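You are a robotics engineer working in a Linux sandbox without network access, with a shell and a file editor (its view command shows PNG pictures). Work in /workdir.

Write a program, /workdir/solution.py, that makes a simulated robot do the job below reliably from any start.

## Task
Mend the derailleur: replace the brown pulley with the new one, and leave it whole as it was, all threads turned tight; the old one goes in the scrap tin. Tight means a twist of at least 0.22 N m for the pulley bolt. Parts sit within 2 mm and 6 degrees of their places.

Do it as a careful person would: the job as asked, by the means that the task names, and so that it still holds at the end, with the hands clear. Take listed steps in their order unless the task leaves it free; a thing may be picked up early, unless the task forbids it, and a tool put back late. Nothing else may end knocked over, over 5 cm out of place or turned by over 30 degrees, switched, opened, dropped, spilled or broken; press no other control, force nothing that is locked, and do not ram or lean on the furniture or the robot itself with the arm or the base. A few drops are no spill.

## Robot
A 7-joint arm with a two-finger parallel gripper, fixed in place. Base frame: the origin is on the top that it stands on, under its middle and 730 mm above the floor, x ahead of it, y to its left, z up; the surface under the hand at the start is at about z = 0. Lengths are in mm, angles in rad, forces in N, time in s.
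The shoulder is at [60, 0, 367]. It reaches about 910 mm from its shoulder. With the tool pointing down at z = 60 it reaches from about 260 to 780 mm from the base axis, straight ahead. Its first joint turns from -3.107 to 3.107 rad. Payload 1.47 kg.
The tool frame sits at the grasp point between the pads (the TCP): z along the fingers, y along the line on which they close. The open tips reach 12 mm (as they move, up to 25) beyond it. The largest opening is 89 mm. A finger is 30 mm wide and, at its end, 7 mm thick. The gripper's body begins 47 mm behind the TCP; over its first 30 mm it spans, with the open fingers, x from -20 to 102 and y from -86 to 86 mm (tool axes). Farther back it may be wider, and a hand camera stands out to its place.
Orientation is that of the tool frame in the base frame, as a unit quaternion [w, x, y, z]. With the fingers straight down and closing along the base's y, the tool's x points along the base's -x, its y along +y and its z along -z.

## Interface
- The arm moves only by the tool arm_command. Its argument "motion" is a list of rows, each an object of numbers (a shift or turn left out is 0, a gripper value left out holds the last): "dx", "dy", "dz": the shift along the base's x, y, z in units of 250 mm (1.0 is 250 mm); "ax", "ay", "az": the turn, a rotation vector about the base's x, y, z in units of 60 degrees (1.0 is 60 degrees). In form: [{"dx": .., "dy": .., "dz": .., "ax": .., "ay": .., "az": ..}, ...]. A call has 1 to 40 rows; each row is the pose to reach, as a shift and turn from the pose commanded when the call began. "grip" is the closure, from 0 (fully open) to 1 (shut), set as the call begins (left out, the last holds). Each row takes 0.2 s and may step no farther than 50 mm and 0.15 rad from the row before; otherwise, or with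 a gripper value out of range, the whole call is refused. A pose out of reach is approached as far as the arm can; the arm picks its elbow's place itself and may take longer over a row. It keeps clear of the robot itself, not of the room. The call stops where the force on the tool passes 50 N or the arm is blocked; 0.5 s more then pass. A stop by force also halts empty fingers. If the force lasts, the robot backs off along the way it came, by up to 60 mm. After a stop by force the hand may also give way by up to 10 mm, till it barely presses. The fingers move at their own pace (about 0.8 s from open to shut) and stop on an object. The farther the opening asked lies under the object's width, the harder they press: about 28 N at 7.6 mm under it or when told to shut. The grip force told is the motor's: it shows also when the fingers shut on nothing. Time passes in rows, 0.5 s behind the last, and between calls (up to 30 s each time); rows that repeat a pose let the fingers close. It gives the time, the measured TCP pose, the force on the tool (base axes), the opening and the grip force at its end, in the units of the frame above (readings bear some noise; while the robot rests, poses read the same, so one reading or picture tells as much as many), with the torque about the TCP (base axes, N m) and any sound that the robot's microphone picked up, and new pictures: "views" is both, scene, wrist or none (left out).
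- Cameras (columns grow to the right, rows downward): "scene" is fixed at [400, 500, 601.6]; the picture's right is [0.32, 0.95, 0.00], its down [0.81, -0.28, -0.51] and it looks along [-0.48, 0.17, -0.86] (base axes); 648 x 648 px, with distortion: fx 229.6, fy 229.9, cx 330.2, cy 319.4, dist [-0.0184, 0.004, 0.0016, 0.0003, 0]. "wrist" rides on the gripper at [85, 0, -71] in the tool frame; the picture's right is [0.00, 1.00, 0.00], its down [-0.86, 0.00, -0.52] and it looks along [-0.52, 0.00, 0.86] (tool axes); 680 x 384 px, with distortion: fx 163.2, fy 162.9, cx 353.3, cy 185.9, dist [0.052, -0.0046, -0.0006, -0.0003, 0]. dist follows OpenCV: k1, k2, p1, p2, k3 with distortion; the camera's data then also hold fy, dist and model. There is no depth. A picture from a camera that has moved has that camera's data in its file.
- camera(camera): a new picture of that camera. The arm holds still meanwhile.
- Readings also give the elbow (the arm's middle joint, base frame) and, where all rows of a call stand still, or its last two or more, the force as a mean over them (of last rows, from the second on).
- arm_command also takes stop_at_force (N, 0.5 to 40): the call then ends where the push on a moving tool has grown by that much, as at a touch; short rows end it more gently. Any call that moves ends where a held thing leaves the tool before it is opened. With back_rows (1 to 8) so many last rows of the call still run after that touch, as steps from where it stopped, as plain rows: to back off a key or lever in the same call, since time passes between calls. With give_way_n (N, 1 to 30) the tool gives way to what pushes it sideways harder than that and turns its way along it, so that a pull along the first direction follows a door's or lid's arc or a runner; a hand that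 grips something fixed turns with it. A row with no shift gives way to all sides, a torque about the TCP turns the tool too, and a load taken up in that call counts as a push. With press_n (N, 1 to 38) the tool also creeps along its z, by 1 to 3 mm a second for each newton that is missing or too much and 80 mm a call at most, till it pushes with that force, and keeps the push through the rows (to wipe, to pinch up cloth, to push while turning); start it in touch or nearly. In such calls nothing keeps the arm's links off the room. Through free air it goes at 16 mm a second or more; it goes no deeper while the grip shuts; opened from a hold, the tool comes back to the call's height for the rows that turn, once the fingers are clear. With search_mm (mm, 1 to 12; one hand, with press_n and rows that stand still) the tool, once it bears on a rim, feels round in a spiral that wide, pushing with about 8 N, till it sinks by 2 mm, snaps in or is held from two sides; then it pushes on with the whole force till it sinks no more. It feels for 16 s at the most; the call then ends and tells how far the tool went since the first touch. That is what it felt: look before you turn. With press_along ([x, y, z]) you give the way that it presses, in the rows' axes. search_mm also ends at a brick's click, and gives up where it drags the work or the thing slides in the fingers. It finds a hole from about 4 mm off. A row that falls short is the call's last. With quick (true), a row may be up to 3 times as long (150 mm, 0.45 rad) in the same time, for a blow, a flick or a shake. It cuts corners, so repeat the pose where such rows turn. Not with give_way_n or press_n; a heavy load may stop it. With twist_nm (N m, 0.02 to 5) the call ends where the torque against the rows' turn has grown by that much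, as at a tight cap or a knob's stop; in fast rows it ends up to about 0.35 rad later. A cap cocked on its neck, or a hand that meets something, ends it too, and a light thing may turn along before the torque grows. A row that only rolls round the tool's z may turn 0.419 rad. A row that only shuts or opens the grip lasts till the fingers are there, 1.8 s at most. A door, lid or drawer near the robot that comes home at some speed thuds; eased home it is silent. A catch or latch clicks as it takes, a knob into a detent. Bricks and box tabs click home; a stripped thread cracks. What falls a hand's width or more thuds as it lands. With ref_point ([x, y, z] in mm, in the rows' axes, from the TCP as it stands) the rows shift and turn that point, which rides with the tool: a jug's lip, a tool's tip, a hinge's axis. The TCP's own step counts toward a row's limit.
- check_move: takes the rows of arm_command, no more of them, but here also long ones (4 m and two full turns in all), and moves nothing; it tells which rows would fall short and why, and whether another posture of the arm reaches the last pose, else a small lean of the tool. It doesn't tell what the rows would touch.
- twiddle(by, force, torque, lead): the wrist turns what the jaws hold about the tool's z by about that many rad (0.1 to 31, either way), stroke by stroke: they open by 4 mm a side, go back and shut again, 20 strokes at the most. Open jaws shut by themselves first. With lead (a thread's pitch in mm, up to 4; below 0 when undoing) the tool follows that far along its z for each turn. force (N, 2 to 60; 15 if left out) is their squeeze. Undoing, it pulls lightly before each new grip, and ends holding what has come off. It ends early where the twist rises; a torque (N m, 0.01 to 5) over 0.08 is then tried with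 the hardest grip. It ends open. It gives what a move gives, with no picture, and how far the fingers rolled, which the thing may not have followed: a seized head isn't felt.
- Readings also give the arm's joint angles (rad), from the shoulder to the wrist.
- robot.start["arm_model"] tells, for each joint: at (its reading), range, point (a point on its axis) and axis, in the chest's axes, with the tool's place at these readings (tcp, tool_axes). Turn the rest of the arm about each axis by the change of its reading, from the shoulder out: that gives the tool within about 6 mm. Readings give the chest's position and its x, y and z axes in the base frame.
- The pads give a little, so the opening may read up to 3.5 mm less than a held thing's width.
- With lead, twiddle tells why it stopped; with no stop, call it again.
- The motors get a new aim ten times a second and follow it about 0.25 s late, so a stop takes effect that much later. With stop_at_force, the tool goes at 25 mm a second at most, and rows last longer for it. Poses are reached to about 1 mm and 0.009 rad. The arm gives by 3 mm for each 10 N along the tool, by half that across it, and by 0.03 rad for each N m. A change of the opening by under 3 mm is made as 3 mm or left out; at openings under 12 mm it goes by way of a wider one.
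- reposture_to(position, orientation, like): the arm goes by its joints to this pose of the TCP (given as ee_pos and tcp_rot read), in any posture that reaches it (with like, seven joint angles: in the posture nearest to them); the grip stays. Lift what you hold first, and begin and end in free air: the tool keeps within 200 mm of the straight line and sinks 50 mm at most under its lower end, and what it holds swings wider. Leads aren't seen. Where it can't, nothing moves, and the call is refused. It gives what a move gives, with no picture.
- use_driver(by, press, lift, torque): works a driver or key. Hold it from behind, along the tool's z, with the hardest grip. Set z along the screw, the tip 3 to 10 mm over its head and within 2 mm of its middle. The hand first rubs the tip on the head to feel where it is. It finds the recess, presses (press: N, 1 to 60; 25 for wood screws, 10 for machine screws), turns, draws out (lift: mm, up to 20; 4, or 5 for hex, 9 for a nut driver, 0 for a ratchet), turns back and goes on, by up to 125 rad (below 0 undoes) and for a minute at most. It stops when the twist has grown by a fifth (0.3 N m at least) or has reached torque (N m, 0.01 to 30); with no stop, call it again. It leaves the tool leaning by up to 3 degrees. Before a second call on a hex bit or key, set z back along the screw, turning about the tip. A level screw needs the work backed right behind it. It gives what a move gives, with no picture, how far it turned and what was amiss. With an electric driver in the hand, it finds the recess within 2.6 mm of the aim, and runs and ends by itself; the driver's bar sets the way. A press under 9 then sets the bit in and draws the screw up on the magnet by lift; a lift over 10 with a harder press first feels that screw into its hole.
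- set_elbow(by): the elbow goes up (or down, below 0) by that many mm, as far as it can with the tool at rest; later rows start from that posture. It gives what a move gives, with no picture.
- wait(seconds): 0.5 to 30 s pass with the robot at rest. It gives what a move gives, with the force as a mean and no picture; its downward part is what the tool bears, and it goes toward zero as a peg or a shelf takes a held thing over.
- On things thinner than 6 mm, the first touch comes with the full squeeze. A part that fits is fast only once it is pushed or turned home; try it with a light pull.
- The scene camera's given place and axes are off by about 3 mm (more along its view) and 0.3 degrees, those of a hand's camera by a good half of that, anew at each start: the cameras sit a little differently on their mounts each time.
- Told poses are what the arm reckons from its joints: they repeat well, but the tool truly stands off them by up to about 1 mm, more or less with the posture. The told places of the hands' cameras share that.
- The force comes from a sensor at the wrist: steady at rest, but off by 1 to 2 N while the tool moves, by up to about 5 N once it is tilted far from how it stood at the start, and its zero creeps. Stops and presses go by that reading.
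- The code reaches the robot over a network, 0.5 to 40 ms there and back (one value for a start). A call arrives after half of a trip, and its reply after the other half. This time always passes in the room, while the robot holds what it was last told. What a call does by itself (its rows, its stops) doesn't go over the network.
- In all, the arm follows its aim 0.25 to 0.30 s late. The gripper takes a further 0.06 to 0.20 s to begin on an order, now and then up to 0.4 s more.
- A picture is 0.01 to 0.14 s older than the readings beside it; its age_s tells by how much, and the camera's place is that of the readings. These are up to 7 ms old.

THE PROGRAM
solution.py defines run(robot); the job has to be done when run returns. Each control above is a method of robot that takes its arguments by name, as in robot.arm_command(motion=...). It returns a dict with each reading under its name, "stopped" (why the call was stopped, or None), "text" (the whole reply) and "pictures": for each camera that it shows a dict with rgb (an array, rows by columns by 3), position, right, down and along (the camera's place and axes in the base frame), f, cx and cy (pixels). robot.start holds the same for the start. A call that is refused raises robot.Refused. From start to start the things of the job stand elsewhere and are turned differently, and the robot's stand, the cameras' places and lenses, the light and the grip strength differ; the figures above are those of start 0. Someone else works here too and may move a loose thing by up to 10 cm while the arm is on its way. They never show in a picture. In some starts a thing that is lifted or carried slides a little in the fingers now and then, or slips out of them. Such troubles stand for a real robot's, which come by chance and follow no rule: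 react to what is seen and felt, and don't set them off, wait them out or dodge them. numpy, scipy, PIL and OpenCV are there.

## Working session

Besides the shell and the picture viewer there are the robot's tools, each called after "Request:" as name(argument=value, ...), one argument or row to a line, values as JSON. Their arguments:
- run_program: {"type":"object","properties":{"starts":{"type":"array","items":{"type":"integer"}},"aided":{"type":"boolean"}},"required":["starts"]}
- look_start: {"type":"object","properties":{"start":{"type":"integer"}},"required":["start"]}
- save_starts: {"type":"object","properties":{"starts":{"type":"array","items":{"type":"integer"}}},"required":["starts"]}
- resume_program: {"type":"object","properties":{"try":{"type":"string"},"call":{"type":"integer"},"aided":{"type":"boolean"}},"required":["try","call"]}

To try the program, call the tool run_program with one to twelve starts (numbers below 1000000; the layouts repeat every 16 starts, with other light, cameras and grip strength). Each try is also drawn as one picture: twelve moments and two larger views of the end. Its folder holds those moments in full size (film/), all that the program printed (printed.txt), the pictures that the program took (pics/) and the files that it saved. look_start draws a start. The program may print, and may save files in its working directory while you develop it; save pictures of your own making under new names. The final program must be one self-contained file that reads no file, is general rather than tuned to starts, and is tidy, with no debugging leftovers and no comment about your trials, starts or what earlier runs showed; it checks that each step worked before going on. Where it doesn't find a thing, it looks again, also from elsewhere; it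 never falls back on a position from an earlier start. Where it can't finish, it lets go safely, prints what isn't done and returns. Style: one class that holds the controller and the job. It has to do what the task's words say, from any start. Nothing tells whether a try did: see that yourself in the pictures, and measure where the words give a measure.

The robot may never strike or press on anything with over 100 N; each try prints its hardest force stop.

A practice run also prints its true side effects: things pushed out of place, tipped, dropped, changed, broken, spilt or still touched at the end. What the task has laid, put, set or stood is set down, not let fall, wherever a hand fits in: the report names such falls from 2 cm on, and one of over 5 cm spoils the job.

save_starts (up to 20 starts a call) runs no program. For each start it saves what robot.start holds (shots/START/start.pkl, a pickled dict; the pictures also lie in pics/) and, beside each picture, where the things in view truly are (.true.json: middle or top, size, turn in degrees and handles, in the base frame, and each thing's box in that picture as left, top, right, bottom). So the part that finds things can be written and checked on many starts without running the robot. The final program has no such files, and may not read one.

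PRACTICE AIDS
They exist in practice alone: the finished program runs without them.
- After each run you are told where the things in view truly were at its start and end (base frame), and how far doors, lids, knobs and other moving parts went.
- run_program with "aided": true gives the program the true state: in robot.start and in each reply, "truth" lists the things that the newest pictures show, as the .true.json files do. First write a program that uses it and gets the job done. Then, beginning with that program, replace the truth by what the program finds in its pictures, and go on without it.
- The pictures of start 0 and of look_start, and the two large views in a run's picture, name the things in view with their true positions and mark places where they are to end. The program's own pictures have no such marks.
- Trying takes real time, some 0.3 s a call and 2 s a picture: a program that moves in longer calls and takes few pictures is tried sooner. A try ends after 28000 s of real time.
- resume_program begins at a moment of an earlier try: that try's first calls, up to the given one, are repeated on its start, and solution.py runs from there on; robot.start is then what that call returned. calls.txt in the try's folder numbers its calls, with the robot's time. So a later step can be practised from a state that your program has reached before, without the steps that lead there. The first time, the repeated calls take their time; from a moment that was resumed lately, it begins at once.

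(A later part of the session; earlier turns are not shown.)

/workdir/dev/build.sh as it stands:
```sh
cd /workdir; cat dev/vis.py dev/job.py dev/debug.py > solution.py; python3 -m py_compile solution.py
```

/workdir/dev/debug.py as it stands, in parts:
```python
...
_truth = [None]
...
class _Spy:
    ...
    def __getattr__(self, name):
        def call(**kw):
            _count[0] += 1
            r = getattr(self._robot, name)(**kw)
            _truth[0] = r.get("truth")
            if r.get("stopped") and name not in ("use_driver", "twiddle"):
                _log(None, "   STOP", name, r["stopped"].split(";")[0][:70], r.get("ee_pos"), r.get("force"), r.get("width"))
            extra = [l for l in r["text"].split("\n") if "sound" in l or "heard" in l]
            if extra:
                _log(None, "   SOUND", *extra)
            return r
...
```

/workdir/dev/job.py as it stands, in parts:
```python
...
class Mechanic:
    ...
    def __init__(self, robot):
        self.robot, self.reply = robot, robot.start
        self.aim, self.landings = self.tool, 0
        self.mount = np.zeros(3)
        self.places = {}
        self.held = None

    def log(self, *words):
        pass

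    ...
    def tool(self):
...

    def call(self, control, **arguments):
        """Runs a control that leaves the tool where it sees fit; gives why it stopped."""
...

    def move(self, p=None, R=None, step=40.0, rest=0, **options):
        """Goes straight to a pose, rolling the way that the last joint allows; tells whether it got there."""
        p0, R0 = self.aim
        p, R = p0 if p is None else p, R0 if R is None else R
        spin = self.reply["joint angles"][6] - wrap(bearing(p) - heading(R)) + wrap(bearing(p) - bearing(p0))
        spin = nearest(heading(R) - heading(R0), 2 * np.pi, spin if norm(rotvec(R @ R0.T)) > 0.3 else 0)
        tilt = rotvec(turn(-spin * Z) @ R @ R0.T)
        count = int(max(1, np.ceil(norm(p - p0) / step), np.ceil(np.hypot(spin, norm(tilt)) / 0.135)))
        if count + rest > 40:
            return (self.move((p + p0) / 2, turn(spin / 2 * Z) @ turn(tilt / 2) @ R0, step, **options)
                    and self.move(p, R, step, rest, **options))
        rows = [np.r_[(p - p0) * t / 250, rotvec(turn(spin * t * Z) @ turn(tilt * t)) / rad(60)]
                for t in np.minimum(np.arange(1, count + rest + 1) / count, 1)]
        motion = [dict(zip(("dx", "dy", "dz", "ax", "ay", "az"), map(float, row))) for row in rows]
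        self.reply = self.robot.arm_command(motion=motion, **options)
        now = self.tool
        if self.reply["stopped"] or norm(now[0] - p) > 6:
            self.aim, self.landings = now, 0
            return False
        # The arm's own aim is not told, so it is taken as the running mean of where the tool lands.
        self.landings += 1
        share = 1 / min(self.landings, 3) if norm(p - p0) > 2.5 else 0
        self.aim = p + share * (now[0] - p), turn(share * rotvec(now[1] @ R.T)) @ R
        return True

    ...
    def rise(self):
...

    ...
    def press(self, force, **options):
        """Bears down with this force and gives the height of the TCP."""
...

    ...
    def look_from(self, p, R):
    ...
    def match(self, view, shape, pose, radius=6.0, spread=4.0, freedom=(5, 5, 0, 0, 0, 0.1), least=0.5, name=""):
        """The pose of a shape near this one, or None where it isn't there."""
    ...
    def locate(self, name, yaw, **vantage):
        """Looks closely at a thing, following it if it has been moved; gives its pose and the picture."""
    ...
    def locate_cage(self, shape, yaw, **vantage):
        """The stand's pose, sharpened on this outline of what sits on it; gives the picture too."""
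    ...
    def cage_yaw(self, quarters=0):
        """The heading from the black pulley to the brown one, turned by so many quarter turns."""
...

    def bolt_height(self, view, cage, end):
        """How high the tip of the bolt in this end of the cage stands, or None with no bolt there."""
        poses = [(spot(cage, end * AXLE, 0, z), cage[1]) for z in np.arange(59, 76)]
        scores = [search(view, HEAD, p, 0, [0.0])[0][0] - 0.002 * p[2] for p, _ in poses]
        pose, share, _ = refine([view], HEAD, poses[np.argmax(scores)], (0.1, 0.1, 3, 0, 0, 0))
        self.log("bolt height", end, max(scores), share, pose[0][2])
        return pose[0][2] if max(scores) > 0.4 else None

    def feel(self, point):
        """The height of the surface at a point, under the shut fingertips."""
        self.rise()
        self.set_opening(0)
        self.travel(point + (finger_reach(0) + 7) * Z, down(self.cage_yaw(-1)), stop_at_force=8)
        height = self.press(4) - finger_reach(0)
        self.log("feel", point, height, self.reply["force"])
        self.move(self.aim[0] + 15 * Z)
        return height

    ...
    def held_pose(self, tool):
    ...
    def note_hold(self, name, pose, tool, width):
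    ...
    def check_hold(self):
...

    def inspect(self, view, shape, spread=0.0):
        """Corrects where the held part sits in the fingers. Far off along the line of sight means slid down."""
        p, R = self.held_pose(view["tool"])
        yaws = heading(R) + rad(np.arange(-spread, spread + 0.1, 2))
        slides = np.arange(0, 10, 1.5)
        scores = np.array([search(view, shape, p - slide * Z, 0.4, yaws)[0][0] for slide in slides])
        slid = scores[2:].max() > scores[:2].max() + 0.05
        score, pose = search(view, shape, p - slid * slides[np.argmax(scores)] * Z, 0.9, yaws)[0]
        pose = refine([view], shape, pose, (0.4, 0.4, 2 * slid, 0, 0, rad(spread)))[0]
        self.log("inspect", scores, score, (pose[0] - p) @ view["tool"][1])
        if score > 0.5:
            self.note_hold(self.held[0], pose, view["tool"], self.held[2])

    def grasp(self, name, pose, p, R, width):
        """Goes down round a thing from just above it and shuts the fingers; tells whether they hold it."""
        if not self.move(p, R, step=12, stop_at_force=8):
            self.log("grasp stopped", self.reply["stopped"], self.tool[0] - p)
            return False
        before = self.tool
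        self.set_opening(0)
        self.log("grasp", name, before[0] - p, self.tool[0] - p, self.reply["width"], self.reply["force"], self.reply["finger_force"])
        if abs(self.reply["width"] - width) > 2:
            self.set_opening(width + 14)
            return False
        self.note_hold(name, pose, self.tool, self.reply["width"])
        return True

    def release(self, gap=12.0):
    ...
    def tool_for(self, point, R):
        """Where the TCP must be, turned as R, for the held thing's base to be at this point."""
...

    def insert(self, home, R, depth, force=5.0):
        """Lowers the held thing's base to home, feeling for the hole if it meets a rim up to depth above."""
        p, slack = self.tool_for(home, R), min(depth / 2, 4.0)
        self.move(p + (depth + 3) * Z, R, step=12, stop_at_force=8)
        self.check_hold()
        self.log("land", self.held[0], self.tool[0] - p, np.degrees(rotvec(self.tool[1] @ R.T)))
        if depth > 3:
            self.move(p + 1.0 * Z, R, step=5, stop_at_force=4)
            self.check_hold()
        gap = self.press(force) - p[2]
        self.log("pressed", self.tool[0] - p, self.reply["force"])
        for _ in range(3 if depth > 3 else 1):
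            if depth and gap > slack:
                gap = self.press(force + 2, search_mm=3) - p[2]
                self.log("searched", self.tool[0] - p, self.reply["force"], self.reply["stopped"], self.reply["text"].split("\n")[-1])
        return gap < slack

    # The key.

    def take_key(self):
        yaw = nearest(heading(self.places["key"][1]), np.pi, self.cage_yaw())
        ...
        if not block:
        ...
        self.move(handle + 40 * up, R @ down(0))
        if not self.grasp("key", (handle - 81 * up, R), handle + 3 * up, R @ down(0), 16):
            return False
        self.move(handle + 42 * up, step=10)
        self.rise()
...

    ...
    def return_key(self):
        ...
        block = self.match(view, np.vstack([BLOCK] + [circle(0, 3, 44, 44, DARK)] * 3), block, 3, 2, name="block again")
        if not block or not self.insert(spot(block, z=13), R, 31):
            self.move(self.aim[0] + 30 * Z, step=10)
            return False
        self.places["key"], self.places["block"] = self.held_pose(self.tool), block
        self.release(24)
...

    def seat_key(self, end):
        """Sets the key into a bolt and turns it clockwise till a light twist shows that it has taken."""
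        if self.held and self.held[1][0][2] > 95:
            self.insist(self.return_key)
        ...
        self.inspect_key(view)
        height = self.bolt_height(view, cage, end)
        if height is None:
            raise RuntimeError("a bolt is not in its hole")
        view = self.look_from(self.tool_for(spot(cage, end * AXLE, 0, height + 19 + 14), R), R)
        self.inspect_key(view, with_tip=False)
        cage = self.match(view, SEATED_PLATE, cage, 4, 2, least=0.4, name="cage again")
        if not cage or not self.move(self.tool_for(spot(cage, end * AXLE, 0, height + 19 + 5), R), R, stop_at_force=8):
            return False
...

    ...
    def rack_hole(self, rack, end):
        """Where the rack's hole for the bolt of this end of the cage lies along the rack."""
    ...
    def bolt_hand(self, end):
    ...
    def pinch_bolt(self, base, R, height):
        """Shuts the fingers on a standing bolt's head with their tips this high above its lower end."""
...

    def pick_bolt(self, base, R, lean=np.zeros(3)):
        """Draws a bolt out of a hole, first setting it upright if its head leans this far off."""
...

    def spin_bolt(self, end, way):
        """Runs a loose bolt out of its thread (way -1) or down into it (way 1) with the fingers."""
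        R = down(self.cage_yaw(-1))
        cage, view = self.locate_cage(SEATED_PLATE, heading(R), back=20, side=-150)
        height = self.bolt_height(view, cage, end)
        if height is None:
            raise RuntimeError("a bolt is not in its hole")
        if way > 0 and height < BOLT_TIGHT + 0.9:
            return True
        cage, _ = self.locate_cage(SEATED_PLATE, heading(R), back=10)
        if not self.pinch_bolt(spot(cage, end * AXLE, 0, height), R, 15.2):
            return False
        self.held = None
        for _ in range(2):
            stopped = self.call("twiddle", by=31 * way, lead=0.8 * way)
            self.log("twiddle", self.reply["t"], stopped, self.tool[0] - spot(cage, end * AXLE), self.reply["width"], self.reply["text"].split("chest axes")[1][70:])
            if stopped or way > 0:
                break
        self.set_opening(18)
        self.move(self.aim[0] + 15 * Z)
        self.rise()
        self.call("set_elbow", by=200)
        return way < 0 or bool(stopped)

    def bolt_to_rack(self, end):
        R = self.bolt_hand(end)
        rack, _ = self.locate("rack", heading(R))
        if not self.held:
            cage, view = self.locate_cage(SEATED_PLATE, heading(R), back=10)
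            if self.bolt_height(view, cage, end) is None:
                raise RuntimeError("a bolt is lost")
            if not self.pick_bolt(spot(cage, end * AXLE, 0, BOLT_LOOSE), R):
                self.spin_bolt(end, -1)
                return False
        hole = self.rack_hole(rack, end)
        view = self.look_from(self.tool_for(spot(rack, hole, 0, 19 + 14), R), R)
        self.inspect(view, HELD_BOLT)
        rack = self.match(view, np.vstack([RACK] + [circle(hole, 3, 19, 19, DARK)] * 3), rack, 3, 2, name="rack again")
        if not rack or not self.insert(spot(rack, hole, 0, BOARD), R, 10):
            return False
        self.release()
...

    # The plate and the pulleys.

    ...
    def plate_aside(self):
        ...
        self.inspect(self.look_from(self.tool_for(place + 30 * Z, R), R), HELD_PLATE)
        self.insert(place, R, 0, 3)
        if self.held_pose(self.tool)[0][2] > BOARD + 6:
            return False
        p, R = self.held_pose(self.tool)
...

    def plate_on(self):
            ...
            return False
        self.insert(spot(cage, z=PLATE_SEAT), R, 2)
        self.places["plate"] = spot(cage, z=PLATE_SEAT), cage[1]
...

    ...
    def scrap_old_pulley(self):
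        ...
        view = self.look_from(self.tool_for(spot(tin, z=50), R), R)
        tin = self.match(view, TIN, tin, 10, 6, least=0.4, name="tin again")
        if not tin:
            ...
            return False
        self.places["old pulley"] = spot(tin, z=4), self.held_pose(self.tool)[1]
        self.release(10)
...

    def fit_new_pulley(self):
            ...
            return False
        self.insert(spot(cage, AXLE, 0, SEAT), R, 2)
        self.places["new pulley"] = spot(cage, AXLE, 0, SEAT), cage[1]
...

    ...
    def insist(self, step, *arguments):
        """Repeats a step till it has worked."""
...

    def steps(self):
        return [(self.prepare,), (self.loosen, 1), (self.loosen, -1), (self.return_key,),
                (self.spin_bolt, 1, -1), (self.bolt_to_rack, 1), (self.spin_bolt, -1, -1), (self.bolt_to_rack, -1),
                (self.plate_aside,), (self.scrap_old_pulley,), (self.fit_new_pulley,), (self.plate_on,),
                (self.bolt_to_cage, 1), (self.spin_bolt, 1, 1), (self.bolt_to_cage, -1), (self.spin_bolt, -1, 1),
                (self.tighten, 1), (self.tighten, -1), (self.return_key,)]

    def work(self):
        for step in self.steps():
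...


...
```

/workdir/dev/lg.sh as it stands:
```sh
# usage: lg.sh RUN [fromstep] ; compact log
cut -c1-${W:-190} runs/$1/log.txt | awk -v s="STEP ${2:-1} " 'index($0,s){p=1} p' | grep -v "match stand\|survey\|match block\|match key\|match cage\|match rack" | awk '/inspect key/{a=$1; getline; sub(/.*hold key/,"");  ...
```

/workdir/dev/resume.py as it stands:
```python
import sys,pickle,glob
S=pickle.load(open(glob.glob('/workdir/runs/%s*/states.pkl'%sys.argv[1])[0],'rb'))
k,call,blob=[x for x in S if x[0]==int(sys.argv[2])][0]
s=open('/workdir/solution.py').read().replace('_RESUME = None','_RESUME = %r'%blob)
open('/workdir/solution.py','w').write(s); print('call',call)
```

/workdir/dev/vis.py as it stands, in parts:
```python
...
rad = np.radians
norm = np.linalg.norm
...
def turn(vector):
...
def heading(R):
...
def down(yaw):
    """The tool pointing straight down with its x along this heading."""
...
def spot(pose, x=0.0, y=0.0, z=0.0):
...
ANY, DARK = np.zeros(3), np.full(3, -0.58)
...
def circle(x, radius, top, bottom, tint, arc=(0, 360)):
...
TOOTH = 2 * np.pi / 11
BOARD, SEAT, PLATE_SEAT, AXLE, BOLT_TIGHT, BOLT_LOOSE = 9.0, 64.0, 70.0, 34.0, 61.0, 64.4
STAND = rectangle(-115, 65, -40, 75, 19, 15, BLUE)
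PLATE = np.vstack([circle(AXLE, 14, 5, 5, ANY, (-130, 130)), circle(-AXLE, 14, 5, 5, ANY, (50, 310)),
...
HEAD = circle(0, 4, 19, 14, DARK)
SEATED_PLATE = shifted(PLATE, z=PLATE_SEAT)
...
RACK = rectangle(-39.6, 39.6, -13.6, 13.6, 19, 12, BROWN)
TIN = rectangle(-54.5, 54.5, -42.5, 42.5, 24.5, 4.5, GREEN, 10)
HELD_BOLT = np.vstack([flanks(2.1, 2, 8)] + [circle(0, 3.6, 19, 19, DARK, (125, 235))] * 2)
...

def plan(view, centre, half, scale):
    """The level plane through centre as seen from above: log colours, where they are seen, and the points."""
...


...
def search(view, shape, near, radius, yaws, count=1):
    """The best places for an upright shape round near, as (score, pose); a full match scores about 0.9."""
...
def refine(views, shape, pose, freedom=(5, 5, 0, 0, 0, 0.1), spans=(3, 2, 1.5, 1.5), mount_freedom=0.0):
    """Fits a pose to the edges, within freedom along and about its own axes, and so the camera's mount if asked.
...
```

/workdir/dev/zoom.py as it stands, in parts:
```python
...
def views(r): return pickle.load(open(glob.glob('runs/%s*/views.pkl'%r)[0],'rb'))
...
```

```bash
cd /workdir; W=200 sh dev/lg.sh 016_start40 1 | head -150
```

```text
18/5 === STEP 1 work_bolt [1.00 -1.00] t 33.40
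23/7 key lean [0.03 0.03 1.00] [153.5 599.7 94.4]
26/7 grasp key [0.15 -0.17 0.48] [0.05 -0.17 0.48] 15.50 [-0.10 -0.40 -0.10] 27.90
26/7    hold key [0.11 0.17 84.5] [-0.04 -0.03 -0.21]
30/8 key  [-0.37 0.05 83.9] [-0.04 -0.25 -0.21]
30/8 bolt height 1 0.83 1.00 60.84
33/9 key  [-0.70 0.05 84.2] [-0.04 -0.25 -0.21]
34/9 key on [290.5 501.6 0.00] [0.68 -0.19 -0.25]
35/9 drive 126.90 -5.60  [289.1 500.1 168.3] [0.33 -0.74 -0.00]
36/10 key  [-1.11 0.05 84.2] [-0.04 -0.25 -0.21]
37/10 drive 160.20 -8.97  [290.4 501.3 163.5] [-0.40 0.10 0.00]
38/11 key  [1.82 0.04 79.6] [-0.04 -0.25 -0.21]
43/12 key  [-0.52 -0.10 84.0] [0.07 -0.32 -0.21]
43/12 bolt height 1 0.81 1.00 62.52
47/13 key  [-0.59 -0.10 83.9] [0.07 -0.32 -0.21]
48/13 key on [290.4 501.7 0.00] [-0.10 0.06 -0.13]
49/13 drive 216.50 -8.97  [290.3 501.5 164.4] [0.22 0.08 0.00]
50/14 key  [-0.56 -0.11 84.0] [0.07 -0.32 -0.21]
51/14 drive 238.90 -8.95 it comes no further out [289.5 500.0 169.9] [-0.39 -0.24 0.00]
56/15 key  [-0.45 0.26 84.0] [-0.19 -0.20 -0.21]
56/15 bolt height 1 0.80 0.80 64.02
56/15 === STEP 2 work_bolt [-1.00 -1.00] t 249.00
58/16 key  [-0.57 0.36 84.1] [-0.25 -0.26 -0.21]
58/16 bolt height -1 0.81 1.00 61.22
61/17 key  [-0.26 0.35 83.7] [-0.25 -0.26 -0.21]
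62/17 key on [338.7 453.9 0.00] [-0.91 0.24 -0.16]
63/17 drive 306.90 -8.97  [338.5 453.5 162.9] [0.27 -0.18 0.00]
64/18 key  [-0.20 0.35 83.4] [-0.25 -0.26 -0.21]
65/18 drive 328.90 -8.92  [338.7 453.4 169.7] [0.00 0.00 -0.00]
66/19 key  [-0.43 0.34 82.8] [-0.25 -0.26 -0.21]
67/19 drive 363.40 -8.97  [338.2 452.6 165.2] [0.05 0.47 -0.00]
68/20 key  [-0.11 0.34 82.8] [-0.25 -0.26 -0.21]
69/20 drive 385.10 -6.37 it comes no further out [338.2 452.0 170.2] [0.19 0.59 -0.00]
74/21 key  [-2.37 0.20 84.6] [-0.14 -1.10 -0.21]
74/21 bolt height -1 0.75 0.75 63.51
74/21 === STEP 3 return_key [] t 393.60
76/22 key  [-1.60 0.44 83.3] [-0.31 -0.99 -0.21]
79/23 key  [-1.55 0.17 84.2] [-0.12 -0.90 -0.21]
80/23 land key [-0.05 -0.13 33.8] [-0.08 0.03 -0.05]
82/23 pressed [0.35 0.47 0.12] [-0.20 -1.00 3.10]
85/23 === STEP 4 bolt_to_rack [1.00] t 408.10
89/25 bolt height 1 0.80 0.75 64.26
94/25 grasp bolt [0.11 -0.37 -0.03] [0.01 -0.47 -0.13] 7.90 [-0.40 -0.10 -0.20] 27.70
94/25    hold bolt [0.39 -0.31 37.6] [-0.04 0.11 -0.06]
99/26 inspect [0.87 0.86 0.58 0.16 0.18] 0.76 [-0.31 0.03 0.00]
99/26    hold bolt [0.08 -0.28 37.6] [-0.04 0.11 -0.06]
100/26 land bolt [-0.34 0.35 13.3] [0.11 -0.57 -0.06]
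102/26 pressed [0.86 0.85 0.30] [-1.40 -2.30 5.00]
104/26 === STEP 5 bolt_to_rack [-1.00] t 430.90
109/28 bolt height -1 0.78 0.90 63.89
114/28 grasp bolt [0.70 -0.65 -0.43] [0.20 -0.15 0.37] 7.90 [-0.90 0.20 1.20] 28.00
114/28    hold bolt [0.04 -0.22 38.1] [-0.04 0.11 -0.08]
119/29 inspect [0.84 0.91 0.79 0.34 0.22] 0.95 [-2.44 0.19 2.69]
119/29    hold bolt [-2.40 -0.03 40.8] [0.11 0.04 -0.08]
120/29 land bolt [0.03 -0.19 13.2] [-0.11 -0.04 -0.08]
121/29    STOP arm_command stopped in row 3: the force on the tool changed by as much as was asked; 
122/29 pressed [0.23 0.11 -2.59] [-3.10 -4.40 6.80]
124/29 === STEP 6 plate_aside [] t 454.60
127/30 bare board [416.5 495.8 9.00] [416.5 495.8 9.00]
129/31 match plate 0.94 0.99 [314.5 477.9] [0.01 0.49] -0.01
133/32 match plate again 0.73 0.85 [314.4 478.0] [-0.09 0.15] -0.01
135/32 grasp plate [0.00 0.04 -0.41] [-0.20 -0.16 0.29] 4.00 [-0.50 0.00 -0.10] 25.50
135/32    hold plate [-0.08 0.28 31.0] [-0.04 -0.11 0.04]
140/33 inspect [0.89 0.89 0.87 0.87 0.83] 0.96 [-0.36 0.17 -0.00]
140/33    hold plate [-0.44 0.45 31.0] [-0.04 -0.11 0.04]
141/33 land plate [0.19 0.19 3.50] [0.04 0.11 0.03]
142/33 pressed [0.69 0.89 0.20] [0.10 -0.90 2.60]
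144/33 === STEP 7 scrap_old_pulley [] t 481.00
147/34 match tin 0.98 1.00 [526.4 379.3] [0.51 -1.42] 3.04
149/35 match old pulley 0.91 0.92 [290.7 501.7] [0.25 0.30] 0.49
153/36 match pulley again 0.76 0.77 [290.5 502.3] [-0.22 0.52] 0.43
153/36 pulley z [0.02 0.05 -0.38]
155/36 grasp old pulley [0.11 -0.17 -0.03] [-0.09 -0.17 -0.13] 44.60 [-0.20 -0.20 -0.30] 27.30
155/36    hold old pulley [0.12 0.16 21.5] [0.04 0.11 -8.40]
160/37 match tin again 0.66 0.47 [526.3 379.0] [-0.13 -0.33] -0.09
161/37 land old pulley [0.29 -0.13 3.08] [0.06 0.15 -0.12]
162/37 pressed [0.49 0.37 0.58] [-1.70 -1.30 3.70]
164/37 === STEP 8 fit_new_pulley [] t 509.90
169/39 match new pulley 0.98 1.00 [264.9 668.9] [1.75 -0.27] -1.74
173/40 match pulley again 0.90 0.91 [265.1 668.4] [0.26 -0.42] -0.30
173/40 pulley z [-0.06 0.29 1.19]
175/40 grasp new pulley [-0.04 -0.26 -0.39] [0.16 -0.06 -0.09] 45.40 [-0.50 0.00 -0.20] 28.40
175/40    hold new pulley [0.17 -0.27 21.6] [0.41 -0.25 106.7]
180/41 inspect [0.79 0.73 0.48 0.22 0.12] 0.78 [0.17 0.48 0.00]
180/41    hold new pulley [0.34 0.20 21.6] [0.27 0.01 106.4]
181/41 land new pulley [0.68 0.35 5.43] [0.25 -0.04 -0.21]
182/41 pressed [0.08 0.55 0.33] [-2.20 -1.70 3.80]
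189/41 feel [338.8 453.6 72.0] 72.49 [-2.00 -2.90 6.30]
195/41 feel [290.7 501.7 72.0] 72.49 [-1.40 -2.60 5.10]
196/41 === STEP 9 plate_on [] t 551.40
201/43 match plate 0.79 0.93 [416.8 496.3] [-0.41 -0.42] -0.07
205/44 match plate again 0.68 0.74 [416.9 496.1] [0.11 -0.20] -0.14
207/44 grasp plate [0.13 -0.61 -0.31] [-0.07 -0.51 -0.41] 4.00 [-0.40 -0.30 0.00] 25.60
207/44    hold plate [0.28 0.49 30.3] [-0.15 -0.06 -0.01]
212/45 inspect [0.65 0.66 0.65 0.63 0.61] 0.88 [0.88 -0.48 0.00]
212/45    hold plate [1.16 0.01 30.3] [0.00 0.00 -0.01]
213/45 land plate [-0.04 0.37 5.80] [0.06 -0.15 0.21]
214/45 pressed [0.66 0.67 1.60] [-0.80 -1.40 5.30]
215/45    STOP arm_command stopped in row 6: it sank and bears again, or is held from two sides; 
215/45 searched [-0.34 0.07 -0.30] [-0.80 0.50 0.40] stopped in row 6: it sank and bears again, or is held from two sides; 
222/45 feel [291.1 501.5 75.0] 74.69 [-1.20 -2.20 5.70]
228/45 feel [339.2 453.4 75.0] 74.79 [-1.70 -2.40 6.10]
229/45 === STEP 10 bolt_to_cage [1.00] t 606.80
234/47 match bolt 0.92 1.00 [385.3 605.4] [0.27 0.04] -0.00
239/47 grasp bolt [0.76 0.03 -0.73] [0.16 -0.87 -0.73] 7.90 [-0.10 0.00 -0.60] 27.90
239/47    hold bolt [0.47 -0.66 37.0] [-0.11 -0.04 -0.04]
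244/48 inspect [0.80 0.83 0.57 0.20 0.24] 0.71 [-0.26 -0.02 -0.00]
244/48    hold bolt [0.21 -0.68 37.0] [-0.00 -0.00 -0.04]
245/48 land bolt [-0.25 0.09 12.9] [0.00 0.00 -0.04]
246/48    STOP arm_command stopped in row 3: the force on the tool changed by as much as was asked; 
247/48 pressed [-1.15 0.49 -1.50] [-2.70 -2.00 5.80]
249/48 === STEP 11 bolt_to_cage [-1.00] t 628.80
254/50 match bolt 0.91 1.00 [415.7 578.7] [2.79 2.28] 0.00
259/50 grasp bolt [-0.21 0.21 -0.63] [-0.41 0.31 0.17] 7.90 [0.10 0.20 -0.30] 27.70
259/50    hold bolt [0.02 0.24 37.9] [0.41 -0.08 0.03]
264/51 inspect [0.69 0.61 0.37 0.17 -0.01] 0.81 [-0.68 -0.25 0.00]
264/51    hold bolt [-0.67 -0.02 37.9] [-0.04 0.11 0.03]
265/51 land bolt [-0.15 -0.09 13.4] [-0.04 0.11 0.03]
266/51    STOP arm_command stopped in row 3: the force on the tool changed by as much as was asked; 
267/51 pressed [-1.25 -0.49 -0.40] [-4.30 -4.40 4.50]
269/51 === STEP 12 work_bolt [1.00 1.00] t 651.60
275/53 key lean [0.00 0.01 1.00] [151.9 598.7 94.5]
278/53 grasp key [0.89 0.11 -0.40] [0.59 0.11 -0.40] 15.50 [-0.20 0.10 -0.10] 28.00
278/53    hold key [-0.23 -0.70 83.6] [0.14 -0.39 -0.40]
282/54 key  [-0.23 -0.68 83.7] [0.49 -0.06 -0.40]
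282/54 bolt height 1 0.82 1.00 63.26
285/55 key  [-0.04 -0.69 83.3] [0.49 -0.06 -0.40]
286/55 key on [290.7 502.3 0.00] [0.42 0.06 -0.24]
287/55 drive 726.10 8.97  [290.4 502.8 163.1] [-0.34 -0.02 0.00]
288/56 key  [0.37 -0.69 83.0] [0.49 -0.06 -0.40]
289/56 drive 755.10 8.97  [290.8 502.3 161.6] [-0.15 -0.21 0.00]
290/57 key  [-0.45 -0.70 83.4] [0.49 -0.06 -0.40]
291/57 drive 776.00 6.88 the twist has grown [290.5 502.7 160.7] [-0.06 -0.10 0.00]
299/57 twist 7 0.01 0.37 [-0.16 0.06 0.38]
300/57 eased [-0.17 0.07 -0.03]
305/58 key  [-0.43 0.14 83.5] [-0.10 -0.12 -0.40]
305/58 bolt height 1 0.83 1.00 60.40
305/58 === STEP 13 work_bolt [-1.00 1.00] t 792.00
307/59 key  [-0.08 -0.01 83.5] [0.01 -0.05 -0.40]
307/59 bolt height -1 0.72 0.60 62.95
310/60 key  [0.08 -0.01 83.4] [0.01 -0.05 -0.40]
311/60 key on [338.4 454.3 0.00] [0.30 0.00 -0.31]
312/60 drive 873.30 5.08  [340.1 455.8 169.4] [-1.08 0.37 0.00]
313/61 key  [-0.16 -0.03 82.8] [0.01 -0.05 -0.40]
314/61 drive 904.00 8.97  [339.0 454.1 161.8] [0.17 0.16 0.00]
315/62 key  [-0.32 -0.02 82.9] [0.01 -0.05 -0.40]
316/62 drive 931.50 7.38 the twist has grown [338.6 454.3 160.6] [0.08 -0.14 0.00]
325/62 twist 8 0.02 0.45 [-0.02 -0.07 0.47]
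326/62 eased [-0.09 0.00 -0.01]
331/63 key  [-0.80 0.20 83.9] [-0.15 -0.28 -0.40]
```

```bash
cd /workdir; cat > dev/t14.py <<'E'
import sys; sys.path.insert(0,'dev')
from zoom import *
import re
for r in sorted(glob.glob('runs/017*')):
    n=r.split('/')[1]; V=views(n)
    L=open(r+'/log.txt').read().split('\n')
    tw=[l for l in L if ' twiddle ' in l][:2]
    if not tw: print(n,'none'); continue
    i=int(tw[0].split()[0].split('/')[1])
    def g(v,name):
        for t in v['truth'] or []:
            if name in t['name']: return t
    if n.endswith('32'): print([ (t['name'],{k:t[k] for k in t if k not in('name','box')}) for t in V[i]['truth']])
    out=[]
    for j in (i,i+1,i+2):
        if j<len(V):
            t=g(V[j],'stand')
            out.append(t and (t.get('middle') or t.get('top')))
    print(n,out,[l[:90] for l in tw])
E
python3 dev/t14.py; W=170 sh dev/lg.sh 016_start37 1 | head -40
```

```text
[('black pulley', {'centre': [232.0, 489.0, 68.0], 'size': [46.0, 46.0, 8.0], 'yaw': 135.0, 'tilt': 0, 'foot_top_z': [64.0, 72.0]}), ('new pulley', {'centre': [159.0, 704.0, 23.0], 'size': [46.0, 46.0, 8.0], 'yaw': 135.0, 'tilt': 0, 'foot_top_z': [19.0, 27.0]}), ('cage plate', {'centre': [208.0, 513.0, 77.0], 'size': [96.0, 28.0, 14.0], 'yaw': 135.0, 'tilt': 0, 'foot_top_z': [70.0, 84.0]}), ('pulley bolt', {'centre': [232.0, 489.0, 71.0], 'size': [8.0, 8.0, 19.0], 'yaw': -109.0, 'tilt': 0, 'foot_top_z': [61.0, 80.0]}), ('pulley bolt', {'centre': [184.0, 537.0, 71.0], 'size': [8.0, 8.0, 19.0], 'yaw': -111.0, 'tilt': 0, 'foot_top_z': [61.0, 80.0]}), ('brown pulley', {'centre': [184.0, 537.0, 68.0], 'size': [46.0, 46.0, 8.0], 'yaw': 135.0, 'tilt': 0, 'foot_top_z': [64.0, 72.0]}), ('scrap tin', {'top': [421.0, 414.0, 13.0], 'size': [100.0, 76.0], 'yaw': 135.0}), ('clamped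 derailleur', {'centre': [214.0, 483.0, 38.0], 'size': [180.0, 115.0, 57.0], 'yaw': 135.0, 'tilt': 0, 'foot_top_z': [9.0, 66.0]}), ('repair board', {'centre': [237.0, 541.0, 22.0], 'size': [620.0, 300.0, 44.0], 'yaw': 135.0, 'tilt': 0, 'foot_top_z': [0.0, 44.0]}), ('tee handle hex key', {'centre': [46.0, 634.0, 58.0], 'size': [68.0, 16.0, 90.0], 'yaw': 135.0, 'tilt': 0, 'foot_top_z': [13.0, 103.0]}), ('derailleur leaflet', {'centre': [153.0, 257.0, 133.0], 'size': [420.0, 193.0, 265.0], 'yaw': 133.0, 'tilt': 0, 'foot_top_z': [0.0, 265.0]}), ('scrap tin', {'centre': [421.0, 414.0, 21.0], 'size': [110.0, 85.0, 24.0], 'yaw': 135.0, 'tilt': 0, 'foot_top_z': [9.0, 33.0]})]
017_start32 [None, None, None] ['71/15 twiddle 215.50 None [-0.01 -0.07 104.4] 13.20 -16.406', '72/15 twiddle 258.20 it has come off its thread and is still held [0.29 -0.87 110.8] 7.20 ']
017_start35 [None, None, None] ['83/17 twiddle 256.60 None [-0.26 -0.51 104.4] 13.60 -16.406', '84/17 twiddle 299.50 it has come off its thread and is still held [-0.56 -0.41 111.1] 7.10']
017_start36 [None, None, None] ['71/15 twiddle 223.90 None [-0.09 -0.35 103.2] 13.20 -16.232', '72/15 twiddle 266.60 it has come off its thread and is still held [-0.29 -0.35 108.8] 7.10']
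017_start38 [None, None, None] ['71/15 twiddle 227.30 None [-0.48 -0.58 103.9] 13.20 -16.232', '72/15 twiddle 270.40 it has come off its thread and is still held [-0.08 -0.98 111.0] 7.20']
017_start39 [None, None, None] ['71/15 twiddle 217.80 None [-0.81 -0.29 104.3] 13.30 -16.232', '72/15 twiddle 260.60 it has come off its thread and is still held [-0.31 0.01 110.4] 7.20 ']
017_start41 [None, None, None] ['71/15 twiddle 222.60 None [-0.32 -0.11 104.0] 13.30 -16.232', '72/15 twiddle 265.20 it has come off its thread and is still held [0.28 -0.21 110.6] 7.00 ']
017_start43 [None, None, None] ['81/17 twiddle 282.90 None [-0.66 -0.08 102.8] 13.50 -16.232', '82/17 twiddle 325.50 it has come off its thread and is still held [-0.36 -0.78 108.8] 7.30']
017_start44 [None, None, None] ['72/15 twiddle 236.80 None [-0.74 0.30 103.3] 13.30 -16.232', '73/15 twiddle 279.60 it has come off its thread and is still held [-0.34 -0.80 109.9] 7.00']
017_start46 [None, None, None] ['71/15 twiddle 224.40 None [-0.45 0.26 103.2] 13.70 -16.406', '72/15 twiddle 267.00 it has come off its thread and is still held [-0.25 -0.84 109.5] 7.20']
017_start47 [None, None, None] ['71/15 twiddle 225.80 None [0.38 0.15 104.2] 13.20 -16.232', '72/15 twiddle 268.10 it has come off its thread and is still held [-0.22 -0.05 111.1] 7.10']
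017_start48 [None, None, None] ['72/15 twiddle 235.40 None [-0.19 0.47 103.8] 13.20 -16.406', '73/15 twiddle 277.60 it has come off its thread and is still held [-0.29 -0.33 110.3] 7.20']
017_start49 [None, None, None] ['71/15 twiddle 221.20 None [0.07 0.27 103.5] 13.30 -16.232', '72/15 twiddle 264.60 it has come off its thread and is still held [0.07 0.97 110.4] 7.20 -']
18/5 === STEP 1 work_bolt [1.00 -1.00] t 30.60
23/7 key lean [0.03 0.03 1.00] [154.5 528.7 94.8]
26/7 grasp key [0.23 0.49 -0.30] [0.23 0.39 -0.40] 15.50 [-0.10 0.00 0.20] 27.90
26/7    hold key [0.11 0.01 83.6] [-0.32 0.15 0.12]
29/7    STOP arm_command stopped in row 12: the held thing left the tool; 
29/7    SOUND heard: thud
29/7 SLIP the key slipped out of the fingers [194.5 497.5 196.1]
```

```bash
cd /workdir; sed -i "s/t=g(V\[j\],'stand')/t=g(V[j],'clamped')/; s/(t.get('middle') or t.get('top'))/(t['centre'][:2],t['yaw'])/; /endswith('32')/d; s/,\[l\[:90\] for l in tw\])/)/" dev/t14.py; python3 dev/t14.py; grep -h "SLIP\|held thing left" runs/01[4-7]*/log.txt | cut -c1-140; grep -c "" runs/017*/calls.txt | head -3
```

```text
017_start32 [([214.0, 483.0], 135.0), ([214.0, 483.0], 135.0), ([214.0, 483.0], 135.0)]
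017_start35 [([249.0, 518.0], 135.0), ([249.0, 518.0], 135.0), ([249.0, 518.0], 135.0)]
017_start36 [([285.0, 483.0], 135.0), ([284.0, 483.0], 135.0), ([284.0, 483.0], 135.0)]
017_start38 [([249.0, 518.0], 135.0), ([249.0, 518.0], 135.0), ([249.0, 518.0], 135.0)]
017_start39 [([320.0, 448.0], 135.0), ([320.0, 447.0], 135.0), ([320.0, 447.0], 135.0)]
017_start41 [([320.0, 448.0], 135.0), ([320.0, 448.0], 135.0), ([320.0, 448.0], 135.0)]
017_start43 [([320.0, 448.0], 135.0), ([320.0, 448.0], 135.0), ([320.0, 448.0], 135.0)]
017_start44 [([249.0, 518.0], 135.0), ([249.0, 518.0], 135.0), ([249.0, 518.0], 135.0)]
017_start46 [([249.0, 518.0], 135.0), ([249.0, 518.0], 135.0), ([249.0, 518.0], 135.0)]
017_start47 [([249.0, 518.0], 135.0), ([249.0, 518.0], 135.0), ([249.0, 518.0], 135.0)]
017_start48 [([214.0, 483.0], 135.0), ([214.0, 483.0], 135.0), ([214.0, 483.0], 135.0)]
017_start49 [([320.0, 448.0], 135.0), ([320.0, 448.0], 135.0), ([320.0, 448.0], 135.0)]
72/12 drive 0.00 the held thing left the tool; the commanded pose is now the measured one [212.8 564.6 191.8] turned: 0.0
29/7    STOP arm_command stopped in row 12: the held thing left the tool; the commanded pose is now the measured one [194.5 497.5 196.1] [-0
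29/7 SLIP the key slipped out of the fingers [194.5 497.5 196.1]
runs/017_start32/calls.txt:238
runs/017_start35/calls.txt:240
runs/017_start36/calls.txt:91
```

```bash
cd /workdir; cp dev/job.py dev/job_v3.py; cp dev/vis.py dev/vis_v3.py; python3 - <<'E'
import re
s=open('dev/job.py').read()
def rep(a,b,new):
    global s
    i=s.index(a); j=s.index(b,i)
    s=s[:i]+new+s[j:]
def sub(a,b):
    global s
    assert s.count(a)==1,(a,s.count(a))
    s=s.replace(a,b)
sub("if norm(p - p0) > 2.5 else 0","if norm(p - p0) > 6 else 0")
rep("    def bolt_height(","    def feel(","")
rep("    def inspect(self","    def grasp(",'''    def inspect(self, view, shape, spread=0.0):
        """Corrects where the held part sits in the fingers. Far off along the line of sight means slid down."""
        p, R = self.held_pose(view["tool"])
        own = reframe(view, (p, R))
        yaws = rad(np.arange(-spread, spread + 0.1, 2))
        slides = np.arange(0, 10, 1.5)
        scores = np.array([search(own, shape, -slide * Z, 0.4, yaws)[0][0] for slide in slides])
        slid = scores[2:].max() > scores[:2].max() + 0.05
        score, pose = search(own, shape, -Z * slid * slides[np.argmax(scores)], 0.9, yaws)[0]
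        shift, spin = refine([own], shape, pose, (0.4, 0.4, 2 * slid, 0, 0, rad(spread)))[0]
        self.log("inspect", scores, score, shift)
        if score > 0.5:
            self.note_hold(self.held[0], (p + R @ shift, R @ spin), view["tool"], self.held[2])

''')
rep("    def insert(self","    # The key.",'''    def set_down(self, home, R, force=3.0):
        """Lowers the held thing's base to home till it bears; gives how far above home it stands."""
        p = self.tool_for(home, R)
        self.move(p + 5 * Z, R, step=12, stop_at_force=8)
        self.check_hold()
        gap = self.press(force) - p[2]
        self.log("set down", self.held[0], self.tool[0] - p, self.reply["force"])
        return gap

    def nest(self, home, R):
        """Sets the held part on its shallow seat, feeling round for it where the part stands proud."""
        if self.set_down(home, R, 5) > 1:
            self.press(7, search_mm=3)
            self.log("searched", self.tool[0] - self.tool_for(home, R), self.reply["force"], self.reply["stopped"])

    def insert(self, home, R, depth):
        """Lowers the held rod's tip to home in a hole this deep, dabbing round the rim till it goes in."""
        p = self.tool_for(home, R)
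        self.move(p + (depth + 5) * Z, R, step=12, stop_at_force=8)
        self.check_hold()
        for dab in range(1, 20):
            gap = self.press(4) - p[2]
            self.log("dab", self.held[0], self.tool[0] - p, self.reply["force"])
            if gap < depth / 2:
                return True
            self.move(self.aim[0] + 4 * Z)
            self.move(spot((p, down(2.4 * dab)), 0.6 * np.sqrt(dab)) + (max(gap, depth) + 2.5) * Z, R)
        self.move(self.aim[0] + 15 * Z)
        return False

''')
sub("handle + 3 * up, R @ down(0), 16)","handle - 3 * up, R @ down(0), 16)")
sub("self.move(handle + 42 * up, step=10)","self.move(handle + 36 * up, step=10)")
sub('''        if not block or not self.insert(spot(block, z=13), R, 31):
            self.move(self.aim[0] + 30 * Z, step=10)
            return False
''','''        if not block or not self.insert(spot(block, z=13), R, 31):
            return False
''')
sub("self.held[1][0][2] > 95","self.held[1][0][2] > 90")
sub('''        height = self.bolt_height(view, cage, end)
        if height is None:
            raise RuntimeError("a bolt is not in its hole")
        view = self.look_from(self.tool_for(spot(cage, end * AXLE, 0, height + 19 + 14), R), R)
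''','''        view = self.look_from(self.tool_for(spot(cage, end * AXLE, 0, HEAD_TOP + 14), R), R)
''')
sub("spot(cage, end * AXLE, 0, height + 19 + 5)","spot(cage, end * AXLE, 0, HEAD_TOP + 5)")
rep("    def pick_bolt(","    # The plate and the pulleys.",'''    def spin_bolt(self, end, way):
        """Runs a loose bolt out of its thread (way -1) or down into it (way 1) with the fingers; gives why it stopped."""
        R = down(self.cage_yaw(-1))
        cage, _ = self.locate_cage(SEATED_PLATE, heading(R), back=10)
        base = spot(cage, end * AXLE, 0, BOLT_LOOSE)
        if not self.pinch_bolt(base, R, 12.6 + way):
            return ""
        p, self.held = self.aim[0], None
        for _ in range(4):
            stopped = self.call("twiddle", by=16 * way, lead=PITCH * way) or ""
            self.log("twiddle", self.reply["t"], stopped, self.tool[0] - base, self.reply["width"], self.reply["turned"])
            if "still held" in stopped:
                lifted = self.tool[0][2] - p[2] + PITCH * self.reply["turned"] / (2 * np.pi)
                self.note_hold("bolt", (base + lifted * Z, turn(heading(self.tool[1]) * Z)), self.tool, self.reply["width"])
            if stopped:
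                break
            self.move(p, R)
        return stopped

    def draw_bolt(self):
        """Lifts the held bolt out of its hole, letting go of it if it sticks."""
        free = self.move(self.aim[0] + 16 * Z, step=4, stop_at_force=5)
        self.check_hold()
        if not free:
            self.release()
        return free

    def bolt_to_rack(self, end):
        R = self.bolt_hand(end)
        rack, _ = self.locate("rack", heading(R))
        if not self.held:
            self.spin_bolt(end, -1)
            if not self.held or not self.draw_bolt():
                return False
            self.rise()
            self.call("set_elbow", by=200)
        hole = self.rack_hole(rack, end)
        view = self.look_from(self.tool_for(spot(rack, hole, 0, 19 + 14), R), R)
        self.inspect(view, HELD_BOLT)
        rack = self.match(view, np.vstack([RACK] + [circle(hole, 3, 19, 19, DARK)] * 3), rack, 3, 2, name="rack again")
        if not rack or not self.insert(spot(rack, hole, 0, BOARD), R, 10):
            return False
        self.release()
        return True

    def bolt_from_rack(self, end):
        """Takes a bolt by its head, sets it upright if it leans in its hole, and draws it out."""
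        R = self.bolt_hand(end)
        rack, view = self.locate("rack", heading(R))
        base = spot(rack, self.rack_hole(rack, end), 0, BOARD)
        bolt = self.match(view, HEAD, (base, rack[1]), 3, 0, (1, 1, 0, 0, 0, 0), name="bolt")
        if not bolt or not self.pinch_bolt(bolt[0], R, 12.2):
            return False
        if norm(bolt[0] - base) > 1:
            self.move(self.aim[0] + base - bolt[0])
        return self.draw_bolt()

    def bolt_to_cage(self, end):
        R = self.bolt_hand(end)
        cage, _ = self.locate_cage(SEATED_PLATE, heading(R), back=10)
        if not self.held:
            self.insist(self.bolt_from_rack, end)
        view = self.look_from(self.tool_for(spot(cage, end * AXLE, 0, 75 + 20), R), R)
        self.inspect(view, HELD_BOLT)
        cage = self.match(view, SEATED_PLATE, cage, 3, 2, least=0.4, name="cage again")
        if not cage or not self.insert(spot(cage, end * AXLE, 0, BOLT_LOOSE), R, 10.6):
            return False
        self.release()
        return True

    def run_bolt_in(self, end):
        stopped = self.spin_bolt(end, 1)
        self.rise()
        self.call("set_elbow", by=200)
        return bool(stopped) and self.feel(spot(self.places["stand"], end * AXLE, 0, HEAD_TOP + 3)) < self.hub_top + 9.2

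''')
sub('''        self.insert(place, R, 0, 3)
        if self.held_pose(self.tool)[0][2] > BOARD + 6:
''','''        if self.set_down(place, R) > 6:
''')
sub("self.insert(spot(cage, z=PLATE_SEAT), R, 2)","self.nest(spot(cage, z=PLATE_SEAT), R)")
sub("self.insert(spot(cage, AXLE, 0, SEAT), R, 2)","self.nest(spot(cage, AXLE, 0, SEAT), R)")
rep('''        tin = self.match(view, TIN''','''        self.places["old pulley"] = spot(tin''','''        if not self.match(view, TIN, tin, 10, 6, least=0.4, name="tin again") or self.set_down(spot(tin, z=4), R) > 10:
            return False
''')
rep("    def steps(self)","    def work(",'''    def steps(self):
        return [(self.prepare,), (self.loosen, 1), (self.loosen, -1), (self.return_key,),
                (self.bolt_to_rack, 1), (self.bolt_to_rack, -1),
                (self.plate_aside,), (self.scrap_old_pulley,), (self.fit_new_pulley,), (self.plate_on,),
                (self.bolt_to_cage, 1), (self.run_bolt_in, 1), (self.bolt_to_cage, -1), (self.run_bolt_in, -1),
                (self.tighten, 1), (self.tighten, -1), (self.return_key,)]

''')
sub("        self.held = None\n\n    def log","        self.held = None\n        self.seat, self.hub_top = None, None\n\n    def log")
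open('dev/job.py','w').write(s)
s=open('dev/vis.py').read()
sub("def plan(view",'''def reframe(view, pose):
    """The same view with its camera told in the frame of this pose."""
    return dict(view, eye=(view["eye"] - pose[0]) @ pose[1], axes=pose[1].T @ view["axes"])


def plan(view''')
sub("BOARD, SEAT, PLATE_SEAT, AXLE, BOLT_TIGHT, BOLT_LOOSE = 9.0, 64.0, 70.0, 34.0, 61.0, 64.4\n",
"BOARD, SEAT, PLATE_SEAT, AXLE = 9.0, 64.0, 70.0, 34.0\nBOLT_TIGHT, BOLT_LOOSE, HEAD_TOP, PITCH = 61.0, 64.4, 80.0, 0.8\n")
open('dev/vis.py','w').write(s)
E
sh dev/build.sh; grep -n "turned" runs/017_start44/calls.txt | head -3; python3 - <<'E'
import pickle,glob
print(open('/workdir/runs/017_start44/calls.txt').read().split('\n')[70:74])
E
grep -h -B1 -A4 " twiddle " runs/017_start44/log.txt | head -12 | cut -c1-250
```

```text
['71 173.5 s arm_command', '72 236.8 s twiddle', '73 279.6 s twiddle', '74 280.6 s arm_command']
71/15    hold bolt [0.16 0.21 40.2] [0.04 -0.11 0.08]
72/15 twiddle 236.80 None [-0.74 0.30 103.3] 13.30 -16.232
strokes: 6
73/15 twiddle 279.60 it has come off its thread and is still held [-0.34 -0.80 109.9] 7.00 -9.599
strokes: 4
stopped: it has come off its thread and is still held
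77/15 === STEP 5 bolt_to_rack [1.00] t 283.30
79/16 match rack 0.95 1.00 [329.0 662.1] [1.11 0.11] -3.17
--
99/19    hold bolt [0.30 0.37 40.0] [0.00 0.00 -0.01]
100/19 twiddle 351.40 it has come off its thread and is still held [-1.47 -0.55 109.8] 8.50 -7.871
strokes: 6
```

```bash
cd /workdir; grep -rh -B3 "^strokes" runs/*/log.txt runs/*/printed.txt 2>/dev/null | grep -v " twiddle \|^--\|hold\|grasp\|strokes" | sort | uniq -c | sort -rn | head -8 | cut -c1-220; grep -rl "twiddle" runs/*/printed.txt | head
```

```text
(no output)
```

```bash
cd /workdir; python3 - <<'E'
s=open('dev/debug.py').read()
s=s.replace('''            _truth[0] = r.get("truth")
''','''            _truth[0] = r.get("truth")
            if name == "twiddle" and "turned" not in r:
                print(list(r))
                r["turned"] = r.get("rolled")
''')
open('dev/debug.py','w').write(s)
E
sh dev/build.sh; python3 dev/resume.py 017_start44 4
```

```text
call 62
```

Request:
resume_program(
  try="017_start44",
  call=62,
  aided=true,
)

```text
start 44: the program ran to its end; ended at 276 s after 12 calls; force stops 0; side effects: wm bolt1 is still touched; picture: runs/018_start44/film.png
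truly, at the start (base frame, mm): black pulley middle [268.0, 524.0, 68.0], turned 135.0 degrees; new pulley middle [194.0, 739.0, 23.0], turned 135.0 degrees; cage plate middle [244.0, 548.0, 77.0], turned 135.0 degrees; brown pulley middle [220.0, 572.0, 68.0], turned 135.0 degrees; scrap tin top [456.0, 449.0, 13.0], turned 135.0 degrees; tee handle hex key middle [82.0, 669.0, 58.0], turned 135.0 degrees; derailleur leaflet middle [132.0, 258.0, 133.0], turned 141.0 degrees; clamped derailleur middle [249.0, 518.0, 38.0], turned 135.0 degrees; repair board middle [272.0, 576.0, 22.0], turned 135.0 degrees
truly, at the end (base frame, mm): black pulley middle [268.0, 524.0, 68.0], turned 135.0 degrees; new pulley middle [194.0, 739.0, 23.0], turned 135.0 degrees; cage plate middle [244.0, 548.0, 77.0], turned 135.0 degrees; pulley bolt middle [268.0, 524.0, 71.0], turned -110.0 degrees; pulley bolt middle [220.0, 572.0, 79.0], turned -62.0 degrees; brown pulley middle [220.0, 572.0, 68.0], turned 134.0 degrees; scrap tin top [456.0, 449.0, 13.0], turned 135.0 degrees; clamped derailleur middle [249.0, 518.0, 38.0], turned 135.0 degrees; repair board middle [272.0, 576.0, 22.0], turned 135.0 degrees; tee handle hex key middle [81.0, 667.0, 58.0], turned 136.0 degrees; scrap tin middle [456.0, 449.0, 21.0], turned 135.0 degrees; derailleur leaflet middle [132.0, 258.0, 133.0], turned 141.0 degrees
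['stopped', 'text', 't', 'ee_pos', 'tcp_rot', 'force', 'mean force', 'moment', 'width', 'finger_force', 'joint angles', 'elbow', 'chest position', 'chest axes', 'fingers rolled', 'strokes', 'truth', 'pictures']
['stopped', 'text', 't', 'ee_pos', 'tcp_rot', 'force', 'moment', 'width', 'finger_force', 'joint angles', 'elbow', 'chest position', 'chest axes', 'fingers rolled', 'strokes', 'truth', 'pictures']
(end, -1)
    ~~~~~~~~~~~~~~^^^^^^^^^
  File "solution.py", line 768, in spin_bolt
    lifted = self.tool[0][2] - p[2] + PITCH * self.reply["turned"] / (2 * np.pi)
                                      ~~~~~~^~~~~~~~~~~~~~~~~~~~~~
TypeError: unsupported operand type(s) for *: 'float' and 'NoneType'
```

```bash
cd /workdir; python3 - <<'E'
s=open('dev/debug.py').read()
i=s.index('            if name == "twiddle" and'); j=s.index('            if r.get("stopped") and name')
open('dev/debug.py','w').write(s[:i]+s[j:])
s=open('dev/job.py').read()
s=s.replace('self.reply["width"], self.reply["turned"])','self.reply["width"], self.reply["fingers rolled"])').replace('PITCH * self.reply["turned"]','PITCH * self.reply["fingers rolled"]')
open('dev/job.py','w').write(s)
E
sh dev/build.sh; python3 dev/resume.py 017_start44 4
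```

```text
call 62
```

Request:
resume_program(
  try="017_start44",
  call=62,
  aided=true,
)

```text
start 44: the program ran to its end; ended at 639 s after 193 calls; force stops 0; side effects: none; picture: runs/019_start44/film.png
truly, at the start (base frame, mm): black pulley middle [268.0, 524.0, 68.0], turned 135.0 degrees; new pulley middle [194.0, 739.0, 23.0], turned 135.0 degrees; cage plate middle [244.0, 548.0, 77.0], turned 135.0 degrees; brown pulley middle [220.0, 572.0, 68.0], turned 135.0 degrees; scrap tin top [456.0, 449.0, 13.0], turned 135.0 degrees; tee handle hex key middle [82.0, 669.0, 58.0], turned 135.0 degrees; derailleur leaflet middle [132.0, 258.0, 133.0], turned 141.0 degrees; clamped derailleur middle [249.0, 518.0, 38.0], turned 135.0 degrees; repair board middle [272.0, 576.0, 22.0], turned 135.0 degrees
truly, at the end (base frame, mm): black pulley middle [268.0, 524.0, 68.0], turned 135.0 degrees; new pulley middle [220.0, 572.0, 68.0], turned 135.0 degrees; cage plate middle [293.0, 637.0, 16.0], turned 135.0 degrees; pulley bolt middle [342.0, 648.0, 19.0], turned 82.0 degrees; pulley bolt middle [315.0, 677.0, 19.0], turned 88.0 degrees; brown pulley middle [456.0, 451.0, 17.0], turned 35.0 degrees; scrap tin top [456.0, 449.0, 13.0], turned 135.0 degrees; tee handle hex key middle [81.0, 667.0, 58.0], turned 136.0 degrees; clamped derailleur middle [249.0, 518.0, 38.0], turned 135.0 degrees; repair board middle [272.0, 576.0, 22.0], turned 135.0 degrees; derailleur leaflet middle [132.0, 258.0, 133.0], turned 141.0 degrees; scrap tin middle [456.0, 449.0, 21.0], turned 135.0 degrees
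Not done: the plate does not stay in sight
```

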